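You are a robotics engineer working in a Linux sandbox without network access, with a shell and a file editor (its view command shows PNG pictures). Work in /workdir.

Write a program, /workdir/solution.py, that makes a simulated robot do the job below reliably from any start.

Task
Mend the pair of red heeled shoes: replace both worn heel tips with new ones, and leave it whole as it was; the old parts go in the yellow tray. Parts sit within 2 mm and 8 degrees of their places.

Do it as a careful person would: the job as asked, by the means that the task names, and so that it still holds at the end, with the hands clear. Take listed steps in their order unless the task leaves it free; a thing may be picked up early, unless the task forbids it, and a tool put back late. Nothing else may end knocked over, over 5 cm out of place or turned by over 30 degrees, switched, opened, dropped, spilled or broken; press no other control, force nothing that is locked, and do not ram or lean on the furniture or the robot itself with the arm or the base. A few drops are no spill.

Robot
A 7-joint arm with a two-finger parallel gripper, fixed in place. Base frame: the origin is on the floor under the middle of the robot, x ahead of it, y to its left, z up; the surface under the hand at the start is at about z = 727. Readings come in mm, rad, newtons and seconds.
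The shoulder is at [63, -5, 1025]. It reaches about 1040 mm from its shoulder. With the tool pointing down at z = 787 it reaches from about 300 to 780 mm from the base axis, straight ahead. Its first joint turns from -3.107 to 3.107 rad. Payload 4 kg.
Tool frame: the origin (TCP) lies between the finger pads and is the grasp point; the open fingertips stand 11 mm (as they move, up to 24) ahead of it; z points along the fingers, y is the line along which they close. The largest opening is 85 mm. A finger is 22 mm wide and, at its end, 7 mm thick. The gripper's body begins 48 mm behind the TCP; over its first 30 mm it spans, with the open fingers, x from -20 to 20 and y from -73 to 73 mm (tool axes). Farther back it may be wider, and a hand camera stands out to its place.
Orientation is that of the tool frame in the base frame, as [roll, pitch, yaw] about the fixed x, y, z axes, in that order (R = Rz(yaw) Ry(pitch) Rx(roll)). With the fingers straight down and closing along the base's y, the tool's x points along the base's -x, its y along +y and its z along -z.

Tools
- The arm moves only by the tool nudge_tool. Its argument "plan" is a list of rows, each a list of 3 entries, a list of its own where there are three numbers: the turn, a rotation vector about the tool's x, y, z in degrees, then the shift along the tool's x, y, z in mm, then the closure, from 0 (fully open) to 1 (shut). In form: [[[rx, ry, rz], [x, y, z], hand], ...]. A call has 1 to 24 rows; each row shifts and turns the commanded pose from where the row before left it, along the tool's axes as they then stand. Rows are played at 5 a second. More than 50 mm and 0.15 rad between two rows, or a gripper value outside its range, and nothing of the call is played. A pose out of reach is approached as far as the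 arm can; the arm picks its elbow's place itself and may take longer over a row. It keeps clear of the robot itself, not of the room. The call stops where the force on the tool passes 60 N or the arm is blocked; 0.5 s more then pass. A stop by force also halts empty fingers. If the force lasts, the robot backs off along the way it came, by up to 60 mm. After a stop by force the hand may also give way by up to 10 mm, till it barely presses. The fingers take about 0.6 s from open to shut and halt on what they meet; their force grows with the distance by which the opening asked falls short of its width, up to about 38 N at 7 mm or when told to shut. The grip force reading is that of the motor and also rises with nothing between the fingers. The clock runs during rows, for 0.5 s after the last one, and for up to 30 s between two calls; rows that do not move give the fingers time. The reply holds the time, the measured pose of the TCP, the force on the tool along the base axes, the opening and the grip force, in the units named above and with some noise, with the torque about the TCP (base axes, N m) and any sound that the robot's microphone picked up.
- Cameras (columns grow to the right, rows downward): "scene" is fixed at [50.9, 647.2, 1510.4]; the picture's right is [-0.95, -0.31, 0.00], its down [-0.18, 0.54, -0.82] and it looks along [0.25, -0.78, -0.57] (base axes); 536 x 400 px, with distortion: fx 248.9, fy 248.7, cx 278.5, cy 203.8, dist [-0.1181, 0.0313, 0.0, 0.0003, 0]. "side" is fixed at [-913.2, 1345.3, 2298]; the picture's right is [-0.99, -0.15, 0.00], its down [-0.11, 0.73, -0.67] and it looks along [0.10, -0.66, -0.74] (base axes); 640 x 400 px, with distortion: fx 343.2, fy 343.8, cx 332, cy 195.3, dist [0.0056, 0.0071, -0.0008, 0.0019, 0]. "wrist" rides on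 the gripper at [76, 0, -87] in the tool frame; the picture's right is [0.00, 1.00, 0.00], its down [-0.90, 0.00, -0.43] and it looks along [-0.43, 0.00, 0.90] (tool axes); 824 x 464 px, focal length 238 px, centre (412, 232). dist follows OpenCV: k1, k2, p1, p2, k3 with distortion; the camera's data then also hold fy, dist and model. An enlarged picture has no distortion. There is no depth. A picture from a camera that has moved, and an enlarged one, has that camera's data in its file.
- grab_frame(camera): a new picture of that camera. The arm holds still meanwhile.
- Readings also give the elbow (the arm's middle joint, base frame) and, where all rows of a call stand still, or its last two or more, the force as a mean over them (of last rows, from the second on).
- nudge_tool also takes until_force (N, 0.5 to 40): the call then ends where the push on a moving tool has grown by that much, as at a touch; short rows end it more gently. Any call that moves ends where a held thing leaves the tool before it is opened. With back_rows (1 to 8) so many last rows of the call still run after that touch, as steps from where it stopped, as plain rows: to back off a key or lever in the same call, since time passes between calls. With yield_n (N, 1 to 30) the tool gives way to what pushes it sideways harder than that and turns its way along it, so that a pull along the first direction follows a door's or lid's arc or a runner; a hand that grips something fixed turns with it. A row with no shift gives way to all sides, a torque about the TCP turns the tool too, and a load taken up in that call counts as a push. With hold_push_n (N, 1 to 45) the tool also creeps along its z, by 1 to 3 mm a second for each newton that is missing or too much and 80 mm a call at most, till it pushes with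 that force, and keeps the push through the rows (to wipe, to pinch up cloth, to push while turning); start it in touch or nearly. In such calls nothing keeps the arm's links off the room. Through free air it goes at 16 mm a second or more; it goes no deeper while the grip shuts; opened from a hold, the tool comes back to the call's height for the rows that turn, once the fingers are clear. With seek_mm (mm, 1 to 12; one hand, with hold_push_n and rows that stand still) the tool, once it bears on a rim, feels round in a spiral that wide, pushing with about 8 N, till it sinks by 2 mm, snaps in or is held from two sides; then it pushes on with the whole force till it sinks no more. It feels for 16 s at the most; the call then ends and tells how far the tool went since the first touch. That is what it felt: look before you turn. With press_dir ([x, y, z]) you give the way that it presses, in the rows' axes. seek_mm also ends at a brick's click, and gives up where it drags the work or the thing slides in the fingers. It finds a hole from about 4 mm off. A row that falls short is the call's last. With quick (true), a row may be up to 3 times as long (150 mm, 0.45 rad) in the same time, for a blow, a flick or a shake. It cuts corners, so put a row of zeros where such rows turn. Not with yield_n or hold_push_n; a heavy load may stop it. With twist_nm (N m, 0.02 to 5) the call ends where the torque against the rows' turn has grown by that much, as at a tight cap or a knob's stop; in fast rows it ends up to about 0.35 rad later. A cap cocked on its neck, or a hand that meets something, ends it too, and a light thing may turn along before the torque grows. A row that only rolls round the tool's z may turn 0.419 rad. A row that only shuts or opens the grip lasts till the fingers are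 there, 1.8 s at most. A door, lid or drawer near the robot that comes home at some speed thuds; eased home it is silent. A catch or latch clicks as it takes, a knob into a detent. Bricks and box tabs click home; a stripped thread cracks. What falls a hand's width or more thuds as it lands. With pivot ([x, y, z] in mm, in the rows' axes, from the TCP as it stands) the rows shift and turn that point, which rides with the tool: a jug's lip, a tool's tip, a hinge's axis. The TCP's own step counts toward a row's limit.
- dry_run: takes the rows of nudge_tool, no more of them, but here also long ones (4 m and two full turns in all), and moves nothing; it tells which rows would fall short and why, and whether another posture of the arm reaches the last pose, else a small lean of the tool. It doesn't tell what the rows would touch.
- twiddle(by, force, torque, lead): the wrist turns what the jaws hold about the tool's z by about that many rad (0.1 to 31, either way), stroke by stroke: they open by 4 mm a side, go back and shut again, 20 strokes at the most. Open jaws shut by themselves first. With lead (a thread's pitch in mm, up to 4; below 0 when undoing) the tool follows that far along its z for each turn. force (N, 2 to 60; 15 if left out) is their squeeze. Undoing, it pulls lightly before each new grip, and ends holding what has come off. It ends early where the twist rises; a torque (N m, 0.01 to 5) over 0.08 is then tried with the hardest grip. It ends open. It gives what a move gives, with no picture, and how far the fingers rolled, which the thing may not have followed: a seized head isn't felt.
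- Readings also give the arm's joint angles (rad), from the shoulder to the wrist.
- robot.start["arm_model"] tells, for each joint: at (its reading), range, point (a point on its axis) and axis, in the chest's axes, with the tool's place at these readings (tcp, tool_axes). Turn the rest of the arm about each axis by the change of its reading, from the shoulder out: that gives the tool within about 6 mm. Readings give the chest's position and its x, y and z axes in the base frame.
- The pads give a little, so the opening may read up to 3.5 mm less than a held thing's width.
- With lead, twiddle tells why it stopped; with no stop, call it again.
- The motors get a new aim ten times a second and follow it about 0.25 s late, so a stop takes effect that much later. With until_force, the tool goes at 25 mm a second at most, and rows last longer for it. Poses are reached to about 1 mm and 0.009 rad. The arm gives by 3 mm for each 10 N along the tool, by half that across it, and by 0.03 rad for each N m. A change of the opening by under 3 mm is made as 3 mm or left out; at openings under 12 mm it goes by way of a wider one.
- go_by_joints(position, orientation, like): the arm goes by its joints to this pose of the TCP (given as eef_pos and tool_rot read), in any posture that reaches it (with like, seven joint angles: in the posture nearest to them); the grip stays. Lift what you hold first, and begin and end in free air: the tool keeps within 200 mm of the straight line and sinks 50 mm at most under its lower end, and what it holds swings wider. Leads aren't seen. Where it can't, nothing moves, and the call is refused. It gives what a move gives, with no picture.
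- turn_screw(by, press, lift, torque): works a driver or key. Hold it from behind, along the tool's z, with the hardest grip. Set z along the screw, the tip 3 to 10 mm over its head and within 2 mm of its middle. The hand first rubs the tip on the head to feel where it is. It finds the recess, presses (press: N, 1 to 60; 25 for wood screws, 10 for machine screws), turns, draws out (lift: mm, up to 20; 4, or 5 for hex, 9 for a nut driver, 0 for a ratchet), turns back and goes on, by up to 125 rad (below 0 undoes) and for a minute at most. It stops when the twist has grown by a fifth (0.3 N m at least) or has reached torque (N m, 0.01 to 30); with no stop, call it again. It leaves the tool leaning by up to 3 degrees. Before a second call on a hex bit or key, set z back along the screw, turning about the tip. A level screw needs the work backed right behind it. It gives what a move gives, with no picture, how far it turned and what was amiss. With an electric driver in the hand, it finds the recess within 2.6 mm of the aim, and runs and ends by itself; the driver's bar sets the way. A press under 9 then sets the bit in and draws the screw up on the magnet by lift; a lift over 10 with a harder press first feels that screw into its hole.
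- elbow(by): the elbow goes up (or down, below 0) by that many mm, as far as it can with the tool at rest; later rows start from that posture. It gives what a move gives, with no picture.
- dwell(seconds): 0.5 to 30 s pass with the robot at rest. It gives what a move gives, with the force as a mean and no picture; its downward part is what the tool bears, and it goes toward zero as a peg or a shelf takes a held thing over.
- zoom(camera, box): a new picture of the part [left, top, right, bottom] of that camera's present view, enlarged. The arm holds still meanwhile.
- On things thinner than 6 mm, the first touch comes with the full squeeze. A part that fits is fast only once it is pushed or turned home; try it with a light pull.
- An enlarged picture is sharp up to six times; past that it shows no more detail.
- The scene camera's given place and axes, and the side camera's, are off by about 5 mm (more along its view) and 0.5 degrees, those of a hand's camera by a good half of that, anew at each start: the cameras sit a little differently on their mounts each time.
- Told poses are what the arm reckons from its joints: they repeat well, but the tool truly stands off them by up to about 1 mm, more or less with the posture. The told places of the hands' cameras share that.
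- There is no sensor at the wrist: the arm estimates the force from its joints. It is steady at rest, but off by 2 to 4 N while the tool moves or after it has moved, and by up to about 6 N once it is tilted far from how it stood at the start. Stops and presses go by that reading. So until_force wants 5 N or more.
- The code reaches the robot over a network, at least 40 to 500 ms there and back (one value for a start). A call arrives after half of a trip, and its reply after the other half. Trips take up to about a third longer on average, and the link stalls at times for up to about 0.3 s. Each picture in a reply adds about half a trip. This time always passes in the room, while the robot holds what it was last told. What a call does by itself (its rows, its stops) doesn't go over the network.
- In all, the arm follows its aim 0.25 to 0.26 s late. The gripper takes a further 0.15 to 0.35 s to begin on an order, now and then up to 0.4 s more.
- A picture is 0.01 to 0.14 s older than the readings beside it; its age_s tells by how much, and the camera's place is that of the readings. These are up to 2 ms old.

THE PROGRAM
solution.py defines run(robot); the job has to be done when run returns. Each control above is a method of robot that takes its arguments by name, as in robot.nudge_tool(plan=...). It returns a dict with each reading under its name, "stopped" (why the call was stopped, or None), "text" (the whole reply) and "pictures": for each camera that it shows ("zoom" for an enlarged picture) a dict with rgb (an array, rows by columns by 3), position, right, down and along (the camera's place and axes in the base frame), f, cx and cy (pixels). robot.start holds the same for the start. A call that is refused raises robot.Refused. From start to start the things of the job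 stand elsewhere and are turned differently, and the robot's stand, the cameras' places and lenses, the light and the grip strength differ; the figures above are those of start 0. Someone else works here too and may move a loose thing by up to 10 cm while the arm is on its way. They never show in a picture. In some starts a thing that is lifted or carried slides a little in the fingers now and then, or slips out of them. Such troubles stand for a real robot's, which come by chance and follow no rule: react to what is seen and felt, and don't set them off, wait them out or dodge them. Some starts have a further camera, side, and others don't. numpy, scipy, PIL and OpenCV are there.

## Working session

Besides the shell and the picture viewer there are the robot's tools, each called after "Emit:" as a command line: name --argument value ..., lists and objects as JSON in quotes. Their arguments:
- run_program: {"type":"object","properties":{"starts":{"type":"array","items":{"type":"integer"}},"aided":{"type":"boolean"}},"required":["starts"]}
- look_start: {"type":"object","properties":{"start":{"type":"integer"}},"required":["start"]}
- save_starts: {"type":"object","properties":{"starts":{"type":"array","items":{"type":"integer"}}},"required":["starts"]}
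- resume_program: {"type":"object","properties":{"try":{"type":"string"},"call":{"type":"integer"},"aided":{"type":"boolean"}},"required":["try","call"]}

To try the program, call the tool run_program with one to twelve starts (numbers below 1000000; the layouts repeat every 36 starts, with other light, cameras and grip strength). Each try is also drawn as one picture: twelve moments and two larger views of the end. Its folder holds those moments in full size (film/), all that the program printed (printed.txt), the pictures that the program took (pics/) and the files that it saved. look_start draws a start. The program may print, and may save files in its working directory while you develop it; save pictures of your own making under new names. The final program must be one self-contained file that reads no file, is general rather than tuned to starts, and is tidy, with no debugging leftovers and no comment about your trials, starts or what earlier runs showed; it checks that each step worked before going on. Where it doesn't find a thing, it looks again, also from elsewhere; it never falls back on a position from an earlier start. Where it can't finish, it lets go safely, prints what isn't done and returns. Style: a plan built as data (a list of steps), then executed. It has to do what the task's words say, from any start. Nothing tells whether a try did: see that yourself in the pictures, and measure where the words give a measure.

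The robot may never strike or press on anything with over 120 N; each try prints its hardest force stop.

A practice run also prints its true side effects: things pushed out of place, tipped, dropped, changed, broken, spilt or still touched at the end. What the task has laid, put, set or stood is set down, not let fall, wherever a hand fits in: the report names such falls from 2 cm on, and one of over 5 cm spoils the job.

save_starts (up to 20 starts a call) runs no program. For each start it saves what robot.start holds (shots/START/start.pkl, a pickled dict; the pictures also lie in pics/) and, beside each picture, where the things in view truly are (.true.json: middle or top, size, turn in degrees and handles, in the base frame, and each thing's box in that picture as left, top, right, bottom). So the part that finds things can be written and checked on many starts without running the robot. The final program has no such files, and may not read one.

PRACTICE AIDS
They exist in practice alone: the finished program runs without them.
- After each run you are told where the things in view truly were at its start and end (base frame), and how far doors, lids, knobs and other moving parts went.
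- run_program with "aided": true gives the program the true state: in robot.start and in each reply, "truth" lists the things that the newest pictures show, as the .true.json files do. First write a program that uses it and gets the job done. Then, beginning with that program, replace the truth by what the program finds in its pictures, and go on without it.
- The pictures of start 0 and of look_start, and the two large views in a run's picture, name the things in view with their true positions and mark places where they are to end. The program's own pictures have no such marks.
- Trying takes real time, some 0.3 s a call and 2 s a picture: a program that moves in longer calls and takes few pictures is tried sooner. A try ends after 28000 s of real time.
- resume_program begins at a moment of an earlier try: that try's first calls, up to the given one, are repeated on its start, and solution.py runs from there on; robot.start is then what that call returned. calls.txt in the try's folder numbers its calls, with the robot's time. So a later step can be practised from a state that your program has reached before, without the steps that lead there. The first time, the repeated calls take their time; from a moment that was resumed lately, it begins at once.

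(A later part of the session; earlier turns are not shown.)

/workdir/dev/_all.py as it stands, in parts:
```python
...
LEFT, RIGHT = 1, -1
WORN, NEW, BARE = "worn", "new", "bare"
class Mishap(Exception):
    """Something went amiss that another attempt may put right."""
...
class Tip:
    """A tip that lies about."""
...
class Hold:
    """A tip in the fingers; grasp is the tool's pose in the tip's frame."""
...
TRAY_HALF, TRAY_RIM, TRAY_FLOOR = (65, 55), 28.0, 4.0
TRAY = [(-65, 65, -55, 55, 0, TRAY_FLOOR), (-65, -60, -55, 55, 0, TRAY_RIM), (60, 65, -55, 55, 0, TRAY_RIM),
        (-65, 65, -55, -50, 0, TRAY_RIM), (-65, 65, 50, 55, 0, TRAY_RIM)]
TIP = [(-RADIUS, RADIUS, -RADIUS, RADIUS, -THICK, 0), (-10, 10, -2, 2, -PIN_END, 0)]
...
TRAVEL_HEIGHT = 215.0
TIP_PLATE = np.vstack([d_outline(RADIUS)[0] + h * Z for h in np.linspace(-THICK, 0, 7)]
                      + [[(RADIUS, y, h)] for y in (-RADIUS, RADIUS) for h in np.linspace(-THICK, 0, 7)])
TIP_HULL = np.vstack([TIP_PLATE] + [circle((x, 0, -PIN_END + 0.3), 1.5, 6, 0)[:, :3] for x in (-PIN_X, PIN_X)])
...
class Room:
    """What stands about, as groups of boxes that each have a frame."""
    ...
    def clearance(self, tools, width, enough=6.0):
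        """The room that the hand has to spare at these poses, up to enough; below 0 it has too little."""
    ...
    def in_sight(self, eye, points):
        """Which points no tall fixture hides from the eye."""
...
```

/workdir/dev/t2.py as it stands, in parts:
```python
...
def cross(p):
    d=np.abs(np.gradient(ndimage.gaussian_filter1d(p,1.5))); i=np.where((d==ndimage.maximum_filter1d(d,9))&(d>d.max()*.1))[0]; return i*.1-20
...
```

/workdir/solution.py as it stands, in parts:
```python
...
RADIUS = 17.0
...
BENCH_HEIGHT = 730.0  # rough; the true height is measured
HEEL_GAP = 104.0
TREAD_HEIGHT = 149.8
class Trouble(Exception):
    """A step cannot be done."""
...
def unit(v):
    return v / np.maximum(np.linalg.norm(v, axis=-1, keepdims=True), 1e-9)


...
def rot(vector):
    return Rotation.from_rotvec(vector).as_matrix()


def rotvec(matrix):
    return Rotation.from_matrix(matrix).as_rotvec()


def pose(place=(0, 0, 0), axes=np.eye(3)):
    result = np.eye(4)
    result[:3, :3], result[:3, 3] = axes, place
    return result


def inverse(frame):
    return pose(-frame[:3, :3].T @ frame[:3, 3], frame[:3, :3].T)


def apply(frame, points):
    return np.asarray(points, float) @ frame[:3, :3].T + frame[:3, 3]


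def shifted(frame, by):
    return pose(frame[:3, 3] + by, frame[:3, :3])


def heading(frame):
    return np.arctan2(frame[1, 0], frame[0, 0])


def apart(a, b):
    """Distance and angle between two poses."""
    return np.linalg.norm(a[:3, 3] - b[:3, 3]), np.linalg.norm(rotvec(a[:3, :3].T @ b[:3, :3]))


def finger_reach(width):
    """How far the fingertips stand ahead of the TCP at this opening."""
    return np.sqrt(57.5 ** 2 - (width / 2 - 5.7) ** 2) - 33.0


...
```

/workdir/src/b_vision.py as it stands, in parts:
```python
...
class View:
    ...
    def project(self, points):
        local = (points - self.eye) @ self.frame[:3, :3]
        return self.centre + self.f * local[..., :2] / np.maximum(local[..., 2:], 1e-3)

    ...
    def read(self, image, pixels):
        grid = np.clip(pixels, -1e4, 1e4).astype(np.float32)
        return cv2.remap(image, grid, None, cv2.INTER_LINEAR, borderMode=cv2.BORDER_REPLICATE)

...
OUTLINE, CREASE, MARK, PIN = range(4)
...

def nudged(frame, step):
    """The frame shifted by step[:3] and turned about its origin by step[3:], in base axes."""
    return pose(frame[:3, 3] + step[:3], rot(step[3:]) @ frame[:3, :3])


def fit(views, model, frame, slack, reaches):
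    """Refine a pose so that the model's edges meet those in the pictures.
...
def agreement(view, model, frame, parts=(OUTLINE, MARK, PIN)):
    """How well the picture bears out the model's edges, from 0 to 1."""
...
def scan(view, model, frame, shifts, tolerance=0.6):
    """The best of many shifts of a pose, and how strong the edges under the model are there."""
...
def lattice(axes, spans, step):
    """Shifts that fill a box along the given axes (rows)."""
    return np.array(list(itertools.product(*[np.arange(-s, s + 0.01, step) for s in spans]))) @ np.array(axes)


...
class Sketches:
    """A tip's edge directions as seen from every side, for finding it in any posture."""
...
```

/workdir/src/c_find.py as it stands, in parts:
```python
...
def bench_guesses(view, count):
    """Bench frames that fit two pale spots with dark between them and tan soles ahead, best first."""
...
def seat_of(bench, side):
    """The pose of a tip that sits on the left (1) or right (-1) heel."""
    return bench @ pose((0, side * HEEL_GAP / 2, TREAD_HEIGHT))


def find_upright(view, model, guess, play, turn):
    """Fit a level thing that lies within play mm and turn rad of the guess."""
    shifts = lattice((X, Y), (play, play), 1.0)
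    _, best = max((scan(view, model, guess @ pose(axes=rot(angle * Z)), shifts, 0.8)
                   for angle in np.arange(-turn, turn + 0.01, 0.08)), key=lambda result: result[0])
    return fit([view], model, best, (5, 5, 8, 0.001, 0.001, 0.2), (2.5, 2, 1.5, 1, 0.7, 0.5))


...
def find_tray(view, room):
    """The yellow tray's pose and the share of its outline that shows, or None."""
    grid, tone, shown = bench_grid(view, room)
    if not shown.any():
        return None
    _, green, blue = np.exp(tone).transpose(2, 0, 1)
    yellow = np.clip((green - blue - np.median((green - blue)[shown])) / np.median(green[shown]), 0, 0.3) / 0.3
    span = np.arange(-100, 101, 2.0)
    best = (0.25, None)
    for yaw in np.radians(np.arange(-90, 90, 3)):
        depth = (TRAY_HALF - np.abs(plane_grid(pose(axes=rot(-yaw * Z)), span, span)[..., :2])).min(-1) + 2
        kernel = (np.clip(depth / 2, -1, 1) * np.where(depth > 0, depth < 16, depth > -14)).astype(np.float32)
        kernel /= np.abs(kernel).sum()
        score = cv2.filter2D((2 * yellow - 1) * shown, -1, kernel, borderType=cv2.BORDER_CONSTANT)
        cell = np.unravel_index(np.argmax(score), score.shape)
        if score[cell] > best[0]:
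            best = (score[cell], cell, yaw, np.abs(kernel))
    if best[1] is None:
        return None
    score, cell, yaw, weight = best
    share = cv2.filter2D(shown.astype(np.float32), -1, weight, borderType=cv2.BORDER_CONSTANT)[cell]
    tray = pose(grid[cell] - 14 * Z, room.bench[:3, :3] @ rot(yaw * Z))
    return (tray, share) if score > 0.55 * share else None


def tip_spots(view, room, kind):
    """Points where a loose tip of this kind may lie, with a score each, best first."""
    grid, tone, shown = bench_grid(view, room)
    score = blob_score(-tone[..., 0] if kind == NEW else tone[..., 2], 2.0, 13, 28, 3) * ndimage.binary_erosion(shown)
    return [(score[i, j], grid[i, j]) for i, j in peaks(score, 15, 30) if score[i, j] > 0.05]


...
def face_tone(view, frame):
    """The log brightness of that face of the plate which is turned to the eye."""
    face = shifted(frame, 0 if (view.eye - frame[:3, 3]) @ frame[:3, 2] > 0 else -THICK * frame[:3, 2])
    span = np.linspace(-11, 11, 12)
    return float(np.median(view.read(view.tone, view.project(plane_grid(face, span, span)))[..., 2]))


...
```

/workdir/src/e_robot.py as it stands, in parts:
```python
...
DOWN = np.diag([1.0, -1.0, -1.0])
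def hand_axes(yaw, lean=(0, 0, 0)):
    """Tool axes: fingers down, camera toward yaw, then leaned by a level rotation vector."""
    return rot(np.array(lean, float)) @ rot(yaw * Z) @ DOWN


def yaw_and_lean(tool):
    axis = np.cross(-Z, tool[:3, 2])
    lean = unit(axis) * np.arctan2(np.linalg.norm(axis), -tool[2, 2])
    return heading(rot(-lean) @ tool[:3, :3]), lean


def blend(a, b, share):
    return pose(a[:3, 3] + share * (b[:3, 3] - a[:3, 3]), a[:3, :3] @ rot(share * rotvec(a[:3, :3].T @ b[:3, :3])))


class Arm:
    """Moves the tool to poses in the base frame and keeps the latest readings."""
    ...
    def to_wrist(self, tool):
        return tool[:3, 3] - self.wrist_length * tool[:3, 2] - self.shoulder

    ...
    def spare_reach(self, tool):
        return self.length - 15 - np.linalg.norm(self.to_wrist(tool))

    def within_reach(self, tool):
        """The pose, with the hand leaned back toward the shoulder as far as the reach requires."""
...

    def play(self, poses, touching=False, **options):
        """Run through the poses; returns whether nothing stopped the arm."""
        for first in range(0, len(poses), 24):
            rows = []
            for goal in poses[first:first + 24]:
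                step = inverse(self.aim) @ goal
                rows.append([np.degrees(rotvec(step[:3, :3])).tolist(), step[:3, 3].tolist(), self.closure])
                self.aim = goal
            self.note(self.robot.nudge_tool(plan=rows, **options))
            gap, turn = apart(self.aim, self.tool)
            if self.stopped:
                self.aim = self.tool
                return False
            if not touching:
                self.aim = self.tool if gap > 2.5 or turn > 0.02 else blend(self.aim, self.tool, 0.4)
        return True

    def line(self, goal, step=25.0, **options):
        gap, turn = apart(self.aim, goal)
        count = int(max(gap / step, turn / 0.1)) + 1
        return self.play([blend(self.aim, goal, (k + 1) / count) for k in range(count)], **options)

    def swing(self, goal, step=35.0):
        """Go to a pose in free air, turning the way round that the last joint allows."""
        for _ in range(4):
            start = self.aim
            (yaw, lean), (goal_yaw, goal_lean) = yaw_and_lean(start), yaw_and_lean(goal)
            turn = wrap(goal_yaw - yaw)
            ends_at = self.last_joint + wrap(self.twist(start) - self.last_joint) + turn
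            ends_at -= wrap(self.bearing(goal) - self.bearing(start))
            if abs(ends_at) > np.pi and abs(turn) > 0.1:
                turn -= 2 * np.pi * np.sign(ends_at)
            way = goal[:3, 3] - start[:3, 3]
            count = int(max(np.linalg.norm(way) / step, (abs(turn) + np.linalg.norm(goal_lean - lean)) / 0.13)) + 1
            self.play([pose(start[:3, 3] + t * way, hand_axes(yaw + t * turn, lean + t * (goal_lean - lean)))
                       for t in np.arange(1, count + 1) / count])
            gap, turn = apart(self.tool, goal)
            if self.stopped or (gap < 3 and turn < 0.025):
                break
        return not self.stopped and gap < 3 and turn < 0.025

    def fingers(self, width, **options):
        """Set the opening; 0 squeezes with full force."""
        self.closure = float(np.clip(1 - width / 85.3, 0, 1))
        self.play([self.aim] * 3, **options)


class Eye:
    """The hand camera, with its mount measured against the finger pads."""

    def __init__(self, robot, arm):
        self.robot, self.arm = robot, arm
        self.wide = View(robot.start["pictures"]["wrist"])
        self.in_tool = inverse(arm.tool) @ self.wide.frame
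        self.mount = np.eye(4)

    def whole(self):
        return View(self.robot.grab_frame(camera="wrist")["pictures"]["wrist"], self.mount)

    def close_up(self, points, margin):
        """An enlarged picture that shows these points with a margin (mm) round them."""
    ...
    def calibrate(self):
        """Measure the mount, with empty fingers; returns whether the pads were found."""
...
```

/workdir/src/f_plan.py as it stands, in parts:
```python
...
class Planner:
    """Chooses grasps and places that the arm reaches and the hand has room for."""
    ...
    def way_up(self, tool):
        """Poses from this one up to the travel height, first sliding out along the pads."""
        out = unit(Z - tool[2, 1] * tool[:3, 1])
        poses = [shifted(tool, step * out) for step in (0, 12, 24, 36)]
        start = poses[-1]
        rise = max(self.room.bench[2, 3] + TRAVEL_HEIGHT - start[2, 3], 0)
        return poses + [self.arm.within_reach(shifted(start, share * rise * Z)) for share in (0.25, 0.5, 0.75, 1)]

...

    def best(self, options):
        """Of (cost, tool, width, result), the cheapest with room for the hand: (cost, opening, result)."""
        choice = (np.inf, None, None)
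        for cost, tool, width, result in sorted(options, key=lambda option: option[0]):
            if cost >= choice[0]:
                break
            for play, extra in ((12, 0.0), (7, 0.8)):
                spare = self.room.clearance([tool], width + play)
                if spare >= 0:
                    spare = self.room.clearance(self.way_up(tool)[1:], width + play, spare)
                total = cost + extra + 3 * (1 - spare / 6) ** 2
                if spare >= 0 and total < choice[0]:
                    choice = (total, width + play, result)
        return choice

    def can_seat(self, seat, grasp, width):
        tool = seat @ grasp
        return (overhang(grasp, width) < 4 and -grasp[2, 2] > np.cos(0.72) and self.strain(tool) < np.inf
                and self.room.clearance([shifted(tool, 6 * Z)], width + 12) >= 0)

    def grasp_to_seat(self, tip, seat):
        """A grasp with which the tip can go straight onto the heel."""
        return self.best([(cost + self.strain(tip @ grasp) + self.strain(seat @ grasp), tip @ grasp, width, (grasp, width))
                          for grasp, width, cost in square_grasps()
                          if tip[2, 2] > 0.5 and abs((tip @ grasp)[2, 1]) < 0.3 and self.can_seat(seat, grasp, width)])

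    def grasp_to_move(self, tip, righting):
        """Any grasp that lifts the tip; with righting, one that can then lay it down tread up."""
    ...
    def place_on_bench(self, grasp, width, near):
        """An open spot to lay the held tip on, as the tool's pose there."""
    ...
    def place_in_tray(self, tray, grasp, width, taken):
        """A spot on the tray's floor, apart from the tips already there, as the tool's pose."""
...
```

```bash
cd /workdir; sed -i 's/return (tray, share) if score > 0.55 \* share else None/return (tray, share) if share > 0.4 and score > 0.55 * share else None/' src/c_find.py
cat > src/g_job.py <<'E'
# ---------------------------------------------------------------- the job

MODELS = {WORN: worn_tip_edges, NEW: new_tip_edges}
LOOKOUTS = [(70, 200), (-65, 0), (140, 170), (70, -200), (-40, 220), (-40, -220), (140, -170), (60, 0), (60, -360),
            (-40, 450), (140, 290)]
FREE_OPENING = 56.0


class Job:
    """The steps of the repair, and what is known so far about the things on the bench."""

    def __init__(self, robot):
        self.arm = Arm(robot)
        self.eye = Eye(robot, self.arm)
        self.sketches = {kind: Sketches(model) for kind, model in MODELS.items()}
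        self.bench = self.tray = self.held = self.lost_at = self.pale = None
        self.seats, self.heels, self.clicked, self.loose = {}, {}, set(), []

    # -------- moving about

    def room(self, without=None):
        others = [(tip.frame, TIP) for tip in self.loose if tip is not without]
        others += [(self.seats[side], TIP) for side, state in self.heels.items() if state != BARE and side != without]
        return Room(self.bench, others + ([] if self.tray is None else [(self.tray, TRAY)]))

    def planner(self, without=None):
        return Planner(self.arm, self.room(without))

    def check(self, arrived):
        """Raise a mishap if the held tip is gone or the arm did not get there."""
        if self.held and self.arm.width < 5:
            kind, self.held, self.lost_at = self.held.kind, None, self.arm.tool[:3, 3]
            raise Mishap(f"a {kind} tip slipped out of the fingers")
        if not arrived:
            raise Mishap(f"the arm did not get through ({self.arm.stopped or 'out of reach'})")

    def rise(self):
        if self.arm.tool[2, 3] < self.bench[2, 3] + TRAVEL_HEIGHT - 10:
            self.check(self.arm.through(self.planner().way_up(self.arm.tool)[1:]))

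    def travel(self, goal):
        """Go over everything to a pose at travel height, turning well clear of the back wall."""
        self.rise()
        stops = [goal]
        if apart(self.arm.tool, goal)[1] > 0.3:
            for index, tool in enumerate((self.arm.tool, goal)):
                excess = apply(inverse(self.bench), tool[:3, 3])[0] - 60
                if excess > 5:
                    stops.insert(-index if index else 0, shifted(tool, -excess * self.bench[:3, 0]))
        for stop in stops:
            self.check(self.arm.swing(stop))

    def approach(self, tool):
        """Go to the last stop before this pose."""
        way = self.planner().way_up(tool)[:2:-1]
        self.travel(way[0])
        self.check(self.arm.through(way[1:]))

    def look_from(self, x, y):
        """Bring the camera over this point of the bench, or as near as the arm gets."""
        place = apply(self.bench, (min(x, 150) - 76, y, TRAVEL_HEIGHT))
        self.travel(self.arm.nearest(pose(place, hand_axes(heading(self.bench)))))

    # -------- looking

    def find_shoes(self):
        """Look round for the two heels, then measure them from close by."""
        self.arm.open_to(FREE_OPENING)
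        for bearing, height in itertools.product((0.15, 0.8, -0.6, 1.4, -1.2), (0,)):
            out = rot(bearing * Z) @ X
            place = self.arm.shoulder * (1, 1, 0) + 330 * out + (BENCH_HEIGHT + 370 + height) * Z
            self.check(self.arm.swing(pose(place, hand_axes(bearing, 0.4 * np.cross(out, Z)))))
            self.eye.calibrate()
            for guess in bench_guesses(self.eye.whole(), 3):
                seats = {side: seat_of(guess, side) for side in (LEFT, RIGHT)}
                view = self.eye.close_up([seat[:3, 3] for seat in seats.values()], 32)
                seats = {side: find_upright(view, plate_edges, seat, 8, 0.16) for side, seat in seats.items()}
                if min(agreement(view, plate_edges, seat) for seat in seats.values()) > 0.5:
                    if self.measure_shoes(bench_under(seats)):
                        return
                    break
        raise Trouble("the shoes are not in sight")

    def measure_shoes(self, bench):
        views = {LEFT: [], RIGHT: []}
        seats = {side: seat_of(bench, side) for side in views}
        for y, height in ((0, 280), (60, TRAVEL_HEIGHT), (-60, TRAVEL_HEIGHT)):
            self.check(self.arm.swing(self.arm.nearest(pose(apply(bench, (-50, y, height)), hand_axes(heading(bench))))))
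            for side, seat in seats.items():
                views[side].append(self.eye.close_up(seat[:3, 3], 30))
                seats[side] = find_upright(views[side][-1], plate_edges, seat, 4, 0.08)
                if agreement(views[side][-1], plate_edges, seats[side]) < 0.62:
                    return False
        self.seats = {side: fit(views[side], plate_edges, seat, UPRIGHT, (1.5, 1, 0.7)) for side, seat in seats.items()}
        self.bench = bench_under(self.seats)
        self.pale = min(face_tone(views[side][-1], seat) for side, seat in self.seats.items())
        self.heels = {side: self.read_heel(side, views[side][-1])[0] for side in views}
        return True

    def read_heel(self, side, view=None):
        """What is on a heel, and the pose of the tip that is there or belongs there."""
        seat = self.seats[side]
        view = view or self.eye.close_up(seat[:3, 3], 32)
        bare = find_upright(view, bare_heel_edges, seat, 3, 0, 1.5)
        if agreement(view, bare_heel_edges, bare, (MARK,)) > 0.55:
            return BARE, bare
        _, tip = scan(view, new_tip_edges, shifted(seat, 5 * Z), lattice((X, Y, Z), (1, 1, 6), 1.0))
        tip = fit([view], new_tip_edges, tip, (2, 2, 4, 0.03, 0.03, 0.1), (1.5, 1, 0.7, 0.5))
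        if agreement(view, new_tip_edges, tip, (MARK,)) > 0.6:
            return NEW, tip
        return WORN, seat

    def inspect_heel(self, side):
        self.look_from(35, side * HEEL_GAP / 2)
        self.heels[side], tip = self.read_heel(side)
        return tip

    def locate_tray(self):
        """Find the tray, look at it from straight above, and return that picture."""
        last = (20, -200) if self.tray is None else apply(inverse(self.bench), self.tray[:3, 3])[:2]
        for spot in [last] + sorted(LOOKOUTS, key=lambda other: np.linalg.norm(np.subtract(other, last))):
            for _ in range(3):
                self.look_from(*spot)
                view = self.eye.whole()
                found = find_tray(view, Room(self.bench))
                if found is None:
                    break
                spot, before = apply(inverse(self.bench), found[0][:3, 3])[:2], spot
                if found[1] > 0.7 and np.linalg.norm(spot - before) < 30:
                    self.tray = found[0]
                    return view
        raise Trouble("the yellow tray is not in sight")

    def in_tray(self, tip):
        return self.tray is not None and (np.abs(apply(inverse(self.tray), tip.frame[:3, 3])[:2]) < TRAY_HALF).all()

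    def examine(self, kind, point):
        """Take a close picture of this point; returns the tip of this kind that lies there, or None."""
        view = self.eye.close_up(point, 42)
        frame = find_tip(view, self.sketches[kind], point)
        lowest = apply(frame, TIP_HULL)[:, 2].min() - self.bench[2, 3]
        if agreement(view, MODELS[kind], frame) < 0.66 or not -8 < lowest < 32:
            return None
        if (face_tone(view, frame) > self.pale - 0.45) != (kind == WORN):
            return None
        self.loose = [tip for tip in self.loose if apart(tip.frame, frame)[0] > 16] + [Tip(kind, frame)]
        return self.loose[-1]

    def tips_in_view(self, kind, least, wanted=lambda point: True, view=None):
        """Examine the likely spots of one picture in turn, and yield the tips that are found."""
        seen = []
        for score, point in tip_spots(view or self.eye.whole(), Room(self.bench), kind):
            if score > least and wanted(point) and all(np.linalg.norm(point - other) > 22 for other in seen):
                tip = self.examine(kind, point)
                if tip:
                    seen.append(tip.frame[:3, 3])
                    yield tip

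    def search(self, kind):
        """Go over the bench for a tip of this kind that is still to be dealt with, first quickly, then with care."""
        known = [tip.frame[:3, 3] for tip in self.loose if tip.kind == kind and (kind == NEW or not self.in_tray(tip))]
        hints = [apply(inverse(self.bench), point)[:2] for point in known + [self.lost_at] if point is not None]
        self.loose = [tip for tip in self.loose if tip.kind != kind]
        for least in (0.3, 0.17):
            for spot in hints + LOOKOUTS:
                self.look_from(*spot)
                middle = apply(self.bench, (*spot, 0))
                for tip in self.tips_in_view(kind, least, lambda point: np.linalg.norm(point - middle) < 260):
                    if kind == NEW or not self.in_tray(tip):
                        tip = self.look_closely(tip)
                        if tip:
                            return tip
        raise Trouble(f"no loose {kind} tip is in sight")

    def look_closely(self, tip):
        """Measure a loose tip, and any next to it, from where nothing hides it."""
        place = tip.frame[:3, 3]
        self.look_from(*self.planner().lookout(tip.frame))
        self.loose.remove(tip)
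        found = list(self.tips_in_view(tip.kind, 0.3, lambda point: 25 < np.linalg.norm(point - place) < 110))
        return self.examine(tip.kind, place) or next(iter(found), None)

    def measure_held(self):
        """Look how the tip sits in the fingers now."""
        model, tool = MODELS[self.held.kind], self.arm.tool
        guess = tool @ inverse(self.held.grasp)
        view = self.eye.close_up(apply(guess, Sketches.MIDDLE), 30)
        frame = find_held(view, model, tool, guess)
        if agreement(view, model, frame) < 0.5:
            return False
        self.held.grasp, self.held.width = inverse(frame) @ tool, self.arm.width
        return True

    # -------- handling

    def close_on(self, kind, frame, grasp, width):
        """Move in from the last stop and grip."""
        tool = frame @ grasp
        way = self.planner().way_up(tool)
        self.check(self.arm.through(way[3:1:-1]))
        self.arm.line(tool, 5, until_force=9)
        if apart(self.arm.tool, tool)[0] > 2.5:
            raise Mishap("the fingers met something on the way in")
        self.arm.grip()
        if self.arm.width < 5:
            self.arm.open_to(width + 7)
            raise Mishap("the fingers closed on nothing")
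        self.held = Hold(kind, inverse(frame) @ self.arm.tool, self.arm.width)

    def pick_up(self, tip, choose):
        """Grip and lift a loose tip; choose gives the opening and the grasp for its pose."""
        for _ in range(3):
            opening, grasp, width = choose(self.planner(tip), tip.frame)
            planned = tip.frame
            self.arm.set_opening(opening)
            if apart(self.arm.tool, planned @ grasp)[0] > 45 or apart(self.arm.tool, planned @ grasp)[1] > 0.15:
                self.approach(planned @ grasp)
            self.loose.remove(tip)
            tip = self.examine(tip.kind, apply(planned, Sketches.MIDDLE))
            if tip is None:
                self.lost_at = planned[:3, 3]
                raise Mishap("the tip is no longer where it lay")
            gap, turn = apart(tip.frame, planned)
            if gap < 4 and turn < 0.15 and self.room(tip).clearance([tip.frame @ grasp], opening) > -0.7:
                break
        else:
            raise Mishap("the tip's pose stays uncertain")
        self.arm.open_to(opening)
        self.close_on(tip.kind, tip.frame, grasp, width)
        self.loose.remove(tip)
        self.lost_at = None
        self.check(self.arm.through(self.planner().way_up(self.arm.tool)[1:4], 8))
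        self.measure_held()

    def set_down(self, tool, opening):
        """From the last stop, lower the held tip to this pose, let go and leave."""
        way = self.planner().way_up(tool)
        self.check(self.arm.through(way[3:1:-1]))
        self.arm.line(shifted(tool, -Z), 5, until_force=8)
        self.check(True)
        if apart(self.arm.tool, tool)[0] > 7:
            raise Mishap("the tip met something on the way down")
        self.loose.append(Tip(self.held.kind, self.arm.tool @ inverse(self.held.grasp)))
        self.held = None
        self.arm.open_to(opening)
        self.rise()

    def lay_aside(self):
        """Lay the held tip on an open part of the bench, tread up if that can be done."""
        self.rise()
        self.measure_held()
        _, opening, tool = self.planner().place_on_bench(self.held.grasp, self.held.width, self.arm.tool[:3, 3])
        if tool is None:
            raise Trouble("there is no room to lay the tip down")
        self.approach(tool)
        self.set_down(tool, opening)

    def pull_off(self, side):
        """Grip the worn tip on a heel and pull it straight up."""
        seat = self.seats[side]
        _, opening, hold = self.planner(side).grasp_to_seat(seat, seat)
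        if hold is None:
            raise Trouble("the heel is out of reach")
        self.arm.set_opening(opening)
        self.approach(seat @ hold[0])
        self.close_on(WORN, seat, *hold)
        self.heels[side] = BARE
        pulled = self.arm.line(shifted(self.arm.aim, 45 * Z), 3)
        if self.arm.width < 5 or not pulled:
            self.held = None
            self.arm.open_to(FREE_OPENING)
            self.lost_at = seat[:3, 3]
            self.inspect_heel(side)
            raise Mishap("the worn tip did not come off in the fingers")

    def put_in_tray(self):
        self.locate_tray()
        self.measure_held()
        taken = [tip.frame for tip in self.loose if self.in_tray(tip)]
        _, opening, tool = self.planner().place_in_tray(self.tray, self.held.grasp, self.held.width, taken)
        if tool is None:
            raise Trouble("the tray is out of reach")
        self.approach(tool)
        if not tray_is_there(self.eye.whole(), self.tray):
            raise Mishap("the tray has been moved")
        self.set_down(tool, opening)

    def count_in_tray(self):
        view = self.locate_tray()
        self.loose = [tip for tip in self.loose if tip.kind != WORN]
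        inside = self.tips_in_view(WORN, 0.15, lambda point: self.in_tray(Tip(WORN, pose(point))), view)
        return len(list(itertools.islice(inside, list(self.heels.values()).count(WORN) * -1 + 2)))

    def take_new_tip(self, side):
        """Get a new tip into the fingers so that it can go on this heel."""
        seat = self.seats[side]

        def choose(planner, frame):
            _, opening, hold = planner.grasp_to_seat(frame, seat)
            if hold is None:
                _, opening, hold = planner.grasp_to_move(frame, True)
            if hold is None:
                raise Trouble("the fingers have no room round the new tip")
            return (opening, *hold)

        for _ in range(5):
            if self.held and self.held.kind == NEW and self.planner().can_seat(seat, self.held.grasp, self.held.width):
                return
            if self.held:
                self.lay_aside()
            self.pick_up(self.search(NEW), choose)
        raise Mishap("the new tip does not sit right in the fingers")

    def push_down(self, side, most):
        """Push on in small steps till it clicks or the force has grown to most, then ease off."""
        rest = self.arm.force[2]
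        self.arm.sounds.clear()
        for _ in range(16):
            force = self.arm.force[2] - rest
            if self.arm.sounds or force > most or self.arm.stopped:
                break
            self.arm.line(shifted(self.arm.aim, -np.clip(0.3 * (most - force), 1.5, 4) * Z), 1.5, touching=True)
        if any("snap" in sound or "click" in sound for sound in self.arm.sounds):
            self.clicked.add(side)
        self.arm.line(shifted(self.arm.aim, (self.arm.tool[2, 3] - self.arm.aim[2, 3]) * Z), 4, touching=True)

    def insert(self, side):
        """Put the held tip's pins into the heel's holes, push it home and let go."""
        over = self.seats[side] @ self.held.grasp
        back = unit(over[:3, 0] * (1, 1, 0))
        self.travel(self.planner().way_up(shifted(over, -35 * back))[-1])
        state, seat = self.read_heel(side)
        if state != BARE:
            self.heels[side] = state
            raise Mishap("the heel is not bare")
        if not self.measure_held() or not self.planner().can_seat(seat, self.held.grasp, self.held.width):
            self.lay_aside()
            raise Mishap("the new tip has shifted in the fingers")
        home = seat @ self.held.grasp
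        self.check(self.arm.through([shifted(home, 40 * Z), shifted(home, 15 * Z)], 10))
        rest = self.arm.force[2]
        self.arm.line(shifted(home, 7 * Z), 1.5, touching=True)
        self.check(True)
        if self.arm.tool[2, 3] - home[2, 3] > 10 and self.arm.force[2] - rest > 4:
            self.arm.line(shifted(home, 20 * Z), 5)
            raise Mishap("the pins missed the holes")
        self.push_down(side, 35)
        self.held, self.heels[side] = None, NEW
        self.arm.open_to(2 * RADIUS + 12)
        self.rise()

    def press_home(self, side):
        """Press on the tread with shut fingers."""
        tool = pose(self.seats[side][:3, 3] + finger_reach(0) * Z, hand_axes(heading(self.bench) + np.pi / 2))
        self.arm.grip()
        self.approach(tool)
        self.arm.line(shifted(tool, -2 * Z), 4, until_force=7)
        self.arm.stopped = None
        self.push_down(side, 44)
        self.rise()

    # -------- steps

    def remove_worn_tip(self, side):
        if self.heels[side] == WORN and not self.held:
            self.pull_off(side)
        while self.held or self.count_in_tray() < 2 - list(self.heels.values()).count(WORN):
            if not self.held:
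                self.pick_up(self.search(WORN), self.any_grasp)
            self.put_in_tray()

    @staticmethod
    def any_grasp(planner, frame):
        _, opening, hold = planner.grasp_to_move(frame, False)
        if hold is None:
            raise Trouble("the fingers have no room round the tip")
        return (opening, *hold)

    def fit_new_tip(self, side):
        if self.heels[side] == WORN:
            raise Trouble("the worn tip is still on the heel")
        if self.heels[side] == BARE:
            self.take_new_tip(side)
            self.insert(side)
        if self.heels[side] == NEW and side not in self.clicked:
            self.press_home(side)
        tip = self.inspect_heel(side)
        if self.heels[side] != NEW or apart(tip, self.seats[side])[0] > 2.5:
            self.clicked.discard(side)
            self.lost_at = tip[:3, 3]
            raise Mishap("the new tip does not sit on the heel")

    def clear_hands(self):
        if self.held:
            self.lay_aside()
        if self.bench is not None:
            self.arm.set_opening(FREE_OPENING)
            self.travel(self.arm.nearest(pose(apply(self.bench, (-70, 0, 280)), hand_axes(heading(self.bench)))))


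PLAN = [
    ("find the shoes", Job.find_shoes, ()),
    ("move the left worn tip to the tray", Job.remove_worn_tip, (LEFT,)),
    ("move the right worn tip to the tray", Job.remove_worn_tip, (RIGHT,)),
    ("fit a new tip on the left heel", Job.fit_new_tip, (LEFT,)),
    ("fit a new tip on the right heel", Job.fit_new_tip, (RIGHT,)),
    ("take the hand clear", Job.clear_hands, ()),
]
ATTEMPTS = 8


def attempt(job, step, arguments):
    """Do a step, trying again after mishaps; returns why it is not done, or None."""
    for _ in range(ATTEMPTS):
        try:
            return step(job, *arguments)
        except (Mishap, job.arm.robot.Refused) as mishap:
            reason = str(mishap)
            print(f"Trying again: {reason}.")
        except Trouble as trouble:
            return str(trouble)
    return reason


def run(robot):
    job = Job(robot)
    undone = []
    for name, step, arguments in PLAN:
        reason = attempt(job, step, arguments)
        if reason:
            undone.append(f"Not done: {name} ({reason}).")
        if job.bench is None:
            break
    print("\n".join(undone) or "Both heels have new tips, and the worn ones are in the yellow tray.")
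E
python - <<'E'
p='/workdir/src/c_find.py'; s=open(p).read()
s=s.replace('''def find_upright(view, model, guess, play, turn):
    """Fit a level thing that lies within play mm and turn rad of the guess."""''','''def bench_under(seats):
    left, right = seats[LEFT][:3, 3], seats[RIGHT][:3, 3]
    across = left - right
    return pose((left + right) / 2 - TREAD_HEIGHT * Z, rot(np.arctan2(-across[0], across[1]) * Z))


def find_upright(view, model, guess, play, turn, lift=8.0):
    """Fit a level thing that lies within play mm sideways, lift mm in height and turn rad of the guess."""''')
s=s.replace("(5, 5, 8, 0.001, 0.001, 0.2)","(5, 5, lift, 0.001, 0.001, 0.2)")
s=s.replace('''def tip_spots(''','''def tray_is_there(view, tray):
    """Whether the picture shows yellow wherever it should show the tray's rim."""
    ticks = np.linspace(-0.8, 0.8, 9)
    rim = np.array([(a, b) for side in (-1, 1) for t in ticks for a, b in ((side, t), (t, side))]) * np.subtract(TRAY_HALF, 5)
    pixels = view.project(apply(tray, np.column_stack([rim, np.full(len(rim), TRAY_RIM - 4)])))
    pixels = pixels[view.inside(pixels, 3) & (pixels[:, 1] < view.centre[1] - 0.1 * view.f)]
    if len(pixels) < 4:
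        return True
    tone = view.read(view.tone, pixels[None])[0]
    return np.mean(tone[:, 1] - tone[:, 2] > 0.55) > 0.6


def tip_spots(''')
open(p,'w').write(s)

p='/workdir/src/b_vision.py'; s=open(p).read()
s=s.replace('''def nudged(frame, step):''','''UPRIGHT = (5, 5, 8, 0.001, 0.001, 0.2)


def nudged(frame, step):''')
open(p,'w').write(s)

p='/workdir/src/e_robot.py'; s=open(p).read()
s=s.replace('''    def play(self, poses''','''    def nearest(self, tool):
        """A pose near this one that is well within reach."""
        inward = -unit(self.to_wrist(tool) * (1, 1, 0))
        while self.spare_reach(tool) < -70 and inward @ self.to_wrist(tool) < 0:
            tool = shifted(tool, 10 * inward)
        while np.linalg.norm(self.to_wrist(tool)[:2]) < 250:
            tool = shifted(tool, -10 * inward)
        return self.within_reach(tool)

    def play(self, poses''')
a=s.index('    def line(self, goal'); b=s.index('    def swing(')
s=s[:a]+'''    def through(self, stops, step=20.0, **options):
        """Go in straight lines from stop to stop, by rows of at most step mm."""
        poses = [self.aim]
        for stop in stops:
            start = poses[-1]
            gap, turn = apart(start, stop)
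            count = int(max(gap / step, turn / 0.1)) + 1
            poses += [blend(start, stop, (k + 1) / count) for k in range(count)]
        return self.play(poses[1:], **options)

    def line(self, goal, step=20.0, **options):
        return self.through([goal], step, **options)

'''+s[b:]
a=s.index('    def fingers('); b=s.index('class Eye')
s=s[:a]+'''    def set_opening(self, width):
        """Have the fingers go to this opening along with the next move."""
        self.closure = float(np.clip(1 - width / 85.3, 0, 1))

    def open_to(self, width):
        self.set_opening(width)
        if abs(self.width - width) > 1.5:
            self.play([self.aim] * 3, touching=True)

    def grip(self):
        self.open_to(0)


'''+s[b:]
open(p,'w').write(s)

p='/workdir/src/f_plan.py'; s=open(p).read()
s=s.replace('''    def best(self, options):''','''    def lookout(self, tip):
        """The point of the bench from above which the camera sees this tip best."""
        bench, outline = self.room.bench, apply(tip, TIP_PLATE[::5])
        x, y, _ = apply(inverse(bench), tip[:3, 3])

        def cost(spot):
            hidden = 1 - self.room.in_sight(apply(bench, (*spot, TRAVEL_HEIGHT + 87)), outline).mean()
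            return 400 * hidden + np.hypot(spot[0] - x - 20, spot[1] - y)

        return min(((min(x + dx, 150), y + dy) for dx in range(-70, 81, 30) for dy in range(-120, 121, 30)), key=cost)

    def best(self, options):''')
open(p,'w').write(s)
E
cat > dev/trace.py <<'E'


# ======================= dev tracing (not part of the final program)
import time as _time
np.set_printoptions(precision=1, suppress=True, linewidth=200)
_depth = [0]; _job = [None]; _clock = [0.0]; _calls = [0]; _kept = {}
def _f(v):
    if isinstance(v, np.ndarray) and v.shape == (4, 4):
        b = _job[0].bench
        T = v if b is None else inverse(b) @ v
        return f'<{T[:3,3]} {Rotation.from_matrix(T[:3,:3]).as_euler("xyz", degrees=True).round()}>'
    if isinstance(v, np.ndarray) and v.shape == (3,):
        b = _job[0].bench
        return str(v if b is None else apply(inverse(b), v))
    if isinstance(v, Tip): return f'Tip({v.kind},{_f(v.frame)})'
    if isinstance(v, (tuple, list)): return '(' + ', '.join(_f(x) for x in v) + ')'
    if isinstance(v, (float, np.floating)): return f'{v:.2f}'
    if isinstance(v, View): return 'view'
    if callable(v): return 'fn'
    return str(v)
def _say(*a): print(f'{_calls[0]:3d} {_clock[0]:6.1f}', '  ' * _depth[0] + ' '.join(str(x) for x in a), flush=True)
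def _trace(cls, name, enter=True):
    f = getattr(cls, name)
    def g(self, *a, **k):
        if cls is Job: _job[0] = self
        if enter: _say(name, *[_f(x) for x in a])
        _depth[0] += 1
        try: r = f(self, *a, **k)
        finally: _depth[0] -= 1
        if not enter: _say(name, *[_f(x) for x in a], '->', _f(r))
        elif r is not None: _say(name, '->', _f(r))
        if name in ('measure_held', 'close_on') and self.held:
            T = inverse(self.held.grasp); _say('  held', T[:3, 3].round(2), np.degrees(rotvec(DOWN @ T[:3, :3])), 'w', self.arm.width)
        if name == 'find_shoes':
            _say('bench', self.bench[:3, 3], round(np.degrees(heading(self.bench)), 1), _f(list(self.seats.values())), self.heels, 'pale', self.pale, 'mount', self.eye.mount[:3, 3])
        if name == 'locate_tray': _say('  tray', _f(self.tray))
        return r
    setattr(cls, name, g)
for _n in ('find_shoes', 'remove_worn_tip', 'fit_new_tip', 'clear_hands', 'pull_off', 'put_in_tray', 'search', 'pick_up', 'lay_aside',
           'insert', 'press_home', 'push_down', 'close_on', 'set_down', 'look_closely', 'check_all', 'drag'):
    if hasattr(Job, _n): _trace(Job, _n)
for _n in ('examine', 'read_heel', 'measure_held', 'locate_tray', 'count_in_tray', 'measure_shoes'):
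    if hasattr(Job, _n): _trace(Job, _n, False)
def _ptrace(name):
    f = getattr(Planner, name)
    def g(self, *a, **k):
        t0 = _time.process_time(); r = f(self, *a, **k)
        s = r[2]
        if isinstance(s, tuple): s = f'{s[0][:3,3]} lean {np.degrees(np.arccos(np.clip(-s[0][2,2],-1,1))):.0f} yaw {np.degrees(yaw_and_lean(s[0])[0]):.0f} w {s[1]:.0f}'
        _say(name, _f(r[0]), _f(r[1]), _f(s), f'{_time.process_time()-t0:.1f}s'); return r
    setattr(Planner, name, g)
for _n in ('grasp_to_seat', 'grasp_to_move', 'place_on_bench', 'place_in_tray'): _ptrace(_n)
_note = Arm.note; _hot = [0]
def _note2(self, reply):
    _note(self, reply); _clock[0] = reply['time']
    if reply is not self.robot.start: _calls[0] += 1
    heard = [l for l in reply['text'].splitlines() if l.startswith('heard')]
    if _job[0] and (self.stopped or heard or np.abs(self.force).max() > 7):
        _say('  !', self.stopped, heard, 'F', self.force, 'w', self.width, _f(self.tool), 'aim z', _f(self.aim[2, 3] - self.tool[2, 3]))
Arm.note = _note2
for _n in ('whole', 'close_up'):
    def _mk(f):
        def g(self, *a):
            v = f(self, *a); _calls[0] += 1; v.call = _calls[0]
            _kept[_calls[0]] = (v.frame, v.f, v.centre, cv2.imencode('.png', v.rgb)[1], self.arm.tool, self.arm.width, a); return v
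        return g
    setattr(Eye, _n, _mk(getattr(Eye, _n)))
_ft = find_tip
def find_tip(view, sketches, near):
    r = _ft(view, sketches, near); _say('  find_tip', _f(r), 'agree', _f(agreement(view, sketches.model, r)), 'tone', _f(face_tone(view, r))); return r
_fh = find_held
def find_held(view, model, tool, guess):
    r = _fh(view, model, tool, guess); _say('  find_held moved', _f(apart(r, guess)), 'agree', _f(agreement(view, model, r)), _f(agreement(view, model, r, (MARK,)))); return r
_run = run
def run(robot):
    import pickle
    try: _run(robot)
    finally:
        j = _job[0]; pickle.dump(dict(views=_kept, bench=j.bench, seats=j.seats, tray=j.tray), open('data.pkl', 'wb'))
E
cat > build.sh <<'E'
#!/bin/bash
cd /workdir
if [ "$1" = final ]; then cat src/[a-z]_*.py > solution.py; else cat src/[a-z]_*.py dev/trace.py > solution.py; fi
python -c "import ast;ast.parse(open('solution.py').read())" && python -m pyflakes solution.py 2>/dev/null; wc -l solution.py
E
chmod +x build.sh; ./build.sh; python -c "import solution"
```

```text
1520 solution.py
```

Emit:
run_program --starts '[0,2]'

```text
start 0: the program ran to its end; ended at 352 s after 221 calls; force stops 0; side effects: none; picture: runs/007_start0/film.png
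truly, at the start (base frame, mm): black heel tip middle [481.0, 397.0, 737.0], turned -137.0 degrees; black heel tip middle [561.0, 347.0, 736.0], turned -11.0 degrees; worn heel tip middle [490.0, 86.0, 867.0], turned 3.0 degrees; worn heel tip middle [485.0, 190.0, 867.0], turned 3.0 degrees; scrap top [520.0, -60.0, 731.0], turned -87.0 degrees; blue centre cleat middle [416.0, 452.0, 745.0], turned -87.0 degrees; short orange stud middle [414.0, 498.0, 747.0], turned -87.0 degrees; short orange stud middle [411.0, 544.0, 747.0], turned -87.0 degrees
truly, at the end (base frame, mm): black heel tip middle [490.0, 86.0, 867.0], turned 3.0 degrees; black heel tip middle [493.0, 190.0, 878.0], turned 4.0 degrees; worn heel tip middle [557.0, -59.0, 741.0], turned 3.0 degrees; worn heel tip middle [492.0, -62.0, 741.0], turned -86.0 degrees; scrap top [520.0, -60.0, 731.0], turned -87.0 degrees; yellow tray middle [520.0, -60.0, 741.0], turned -87.0 degrees; blue centre cleat middle [416.0, 452.0, 745.0], turned -87.0 degrees; short orange stud middle [414.0, 498.0, 747.0], turned -87.0 degrees
ook_closely -> Tip(new,<[  8.5 257.2  19.9] [  -2.    2. -140.]>)
185  290.5 search -> Tip(new,<[  8.5 257.2  19.9] [  -2.    2. -140.]>)
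185  290.5 pick_up Tip(new,<[  8.5 257.2  19.9] [  -2.    2. -140.]>) fn
185  290.5   grasp_to_seat 0.01 46.00 [ 0.   0.  15.9] lean 0 yaw 90 w 34 0.1s
188  296.3       find_tip <[  7.6 257.9  19.5] [   1.   -0. -139.]> agree 0.94 tone 4.21
188  296.3   examine new [  8.5 257.5  15.4] -> Tip(new,<[  7.6 257.9  19.5] [   1.   -0. -139.]>)
188  296.3   close_on new <[  7.6 257.9  19.5] [   1.   -0. -139.]> <[-494.9 -109.4 -710.8] [180.   0.  87.]> 34.00
191  301.6     held [ 0.2 -0.6 15.8] [  0.  -0. -90.] w 32.9
193  303.5       find_held moved (4.42, 0.08) agree 0.82 0.88
193  303.5   measure_held -> True
193  303.5     held [-2.4  0.7 19.1] [ -3.7   3.3 -90. ] w 32.9
193  303.5 insert -1
196  311.7   read_heel -1 -> (bare, <[ -0.7 -50.8 149.9] [-0. -0.  0.]>)
197  311.7       find_held moved (0.65, 0.00) agree 0.81 0.89
197  311.7   measure_held -> True
197  311.7     held [-2.5  0.2 18.7] [ -3.6   3.1 -89.9] w 32.9
199  316.7   push_down -1 35
201  319.3       ! None [] F [-1.7 -0.2 14.1] w 34.1 <[  0.2 -50.1 175.9] [180.  -4.  90.]> aim z -8.25
202  320.7       ! None [] F [-3.9 -0.6 21.8] w 34.1 <[  0.3 -50.1 175.9] [180.  -4.  90.]> aim z -12.25
203  322.0       ! None [] F [-6.  -1.2 30. ] w 34.1 <[  0.6 -50.1 175.9] [180.  -4.  90.]> aim z -16.25
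204  323.1       ! None [] F [-6.7 -1.6 34. ] w 34.1 <[  1.  -50.  175.5] [180.  -4.  90.]> aim z -17.44
205  324.2       ! None [] F [-6.3 -2.4 35.7] w 34.1 <[  1.3 -49.9 175.5] [180.  -4.  90.]> aim z -18.94
208  329.8 press_home -1
212  337.4     ! stopped in row 10: the force on the tool changed by as much as was asked; the commanded pose now lies on the row's line, as far along as the tool got [] F [-0.6 -0.4  2.8] w 0.0 <[  0.1 -51.5 176.8] [-180.    0.   90.]> aim z -4.03
212  337.4   push_down -1 44
213  338.7       ! None [] F [-2.2 -1.   9.3] w 0.0 <[  0.3 -51.7 176.7] [180.   0.  90.]> aim z -3.90
214  340.1       ! None [] F [-2.4 -0.9 16.6] w 0.0 <[  0.5 -51.6 176.5] [180.   0.  90.]> aim z -7.70
215  341.4       ! None [] F [-2.8 -1.1 21.7] w 0.0 <[  1.5 -51.6 176. ] [180.   0.  90.]> aim z -11.20
216  342.7       ! None ['heard: snap'] F [-4.8 -2.  25.1] w 0.0 <[  0.8 -51.7 173.1] [180.   0.  90.]> aim z -12.30
220  349.7 read_heel -1 -> (new, <[ -0.1 -52.  149.8] [-0. -0. -0.]>)
Not done: fit a new tip on the left heel (the worn tip is still on the heel).

start 2: the program ran to its end; ended at 335 s after 220 calls; force stops 0; side effects: none; picture: runs/007_start2/film.png
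truly, at the start (base frame, mm): black heel tip middle [480.0, 88.0, 737.0], turned 178.0 degrees; black heel tip middle [573.0, 280.0, 737.0], turned 69.0 degrees; worn heel tip middle [633.0, 56.0, 867.0], turned 49.0 degrees; worn heel tip middle [555.0, 125.0, 867.0], turned 49.0 degrees; scrap top [759.0, -25.0, 731.0], turned -41.0 degrees; blue centre cleat middle [320.0, 259.0, 745.0], turned -41.0 degrees; short orange stud middle [285.0, 289.0, 747.0], turned -41.0 degrees
truly, at the end (base frame, mm): black heel tip middle [555.0, 126.0, 866.0], turned 49.0 degrees; black heel tip middle [640.0, 62.0, 877.0], turned 48.0 degrees; worn heel tip middle [782.0, -10.0, 740.0], turned 138.0 degrees; worn heel tip middle [740.0, -38.0, 741.0], turned -42.0 degrees; scrap top [759.0, -25.0, 731.0], turned -41.0 degrees; yellow tray middle [759.0, -25.0, 741.0], turned -41.0 degrees; blue centre cleat middle [320.0, 259.0, 745.0], turned -41.0 degrees; short orange stud middle [285.0, 289.0, 747.0], turned -41.0 degrees
.2       ! None [] F [-4.  -0.9 24.6] w 0.0 <[  0.6 -51.6 184.6] [180.   0.  90.]> aim z -16.10
191  289.5       ! None [] F [-5.5 -1.2 29.3] w 0.0 <[  0.7 -51.7 184.5] [180.   0.  90.]> aim z -20.00
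192  291.0       ! None [] F [-7.1 -1.8 35.2] w 0.0 <[  0.8 -51.8 184.5] [180.   0.  90.]> aim z -24.00
193  292.3       ! None [] F [-8.8 -2.4 41.4] w 0.0 <[  1.2 -52.  184.2] [180.   0.  90.]> aim z -27.18
194  293.4       ! None [] F [-7.7 -2.8 42.5] w 0.0 <[  1.3 -52.  184.2] [180.   1.  90.]> aim z -28.80
195  294.4       ! None [] F [-8.5 -3.1 45.5] w 0.0 <[  1.5 -52.1 184.2] [180.   1.  90.]> aim z -30.30
196  295.6       ! None [] F [-7.7 -2.2 46.6] w 0.0 <[  1.7 -52.2 184.2] [180.   1.  90.]> aim z -31.80
197  296.7       ! None [] F [-8.6 -2.5 49.5] w 0.0 <[  1.9 -52.2 184.3] [180.   1.  90.]> aim z -33.40
201  304.6 read_heel -1 -> (new, <[  1.6 -52.3 158.3] [-0.  1.  0.]>)
Trying again: the new tip does not sit on the heel.
201  304.6 press_home -1
204  312.4     ! stopped in row 10: the force on the tool changed by as much as was asked; the commanded pose now lies on the row's line, as far along as the tool got [] F [0.6 0.2 0.9] w 0.0 <[ -0.4 -51.4 184.3] [-180.    0.   90.]> aim z -12.05
204  312.4   push_down -1 44
206  315.0       ! None [] F [-2.7 -0.7 13. ] w 0.0 <[ -0.2 -51.3 184.2] [-180.    0.   90.]> aim z -7.90
207  316.3       ! None [] F [-4.1 -1.  18.8] w 0.0 <[ -0.  -51.4 184.2] [180.   0.  90.]> aim z -11.90
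208  317.6       ! None [] F [-6.7 -2.  24.9] w 0.0 <[  0.  -51.6 184.1] [180.   0.  90.]> aim z -15.80
209  318.9       ! None [] F [-8.  -2.3 29.5] w 0.0 <[  0.2 -51.6 184.1] [180.   0.  90.]> aim z -19.80
210  320.2       ! None [] F [-9.7 -2.8 35.6] w 0.0 <[  0.4 -51.9 184.4] [180.   0.  90.]> aim z -24.10
211  321.3       ! None [] F [-11.   -3.2  39.9] w 0.0 <[  0.6 -52.  184.4] [180.   0.  90.]> aim z -26.89
212  322.4       ! None [] F [-10.1  -2.2  41.1] w 0.0 <[  0.8 -52.1 184.4] [180.   0.  90.]> aim z -28.39
213  323.5       ! None [] F [-9.6 -3.  42.7] w 0.0 <[  0.9 -52.1 184.4] [180.   1.  90.]> aim z -29.89
214  324.6       ! None [] F [-9.8 -3.2 44.6] w 0.0 <[  1.1 -52.1 184.2] [180.   1.  90.]> aim z -31.19
215  325.7       ! None [] F [-11.   -3.4  48.7] w 0.0 <[  1.3 -52.2 184.2] [180.   1.  90.]> aim z -32.69
219  333.6 read_heel -1 -> (worn, <[  0.  -51.9 150. ] [-0.  0.  0.]>)
Trying again: the new tip does not sit on the heel.
Not done: fit a new tip on the right heel (the worn tip is still on the heel).
```

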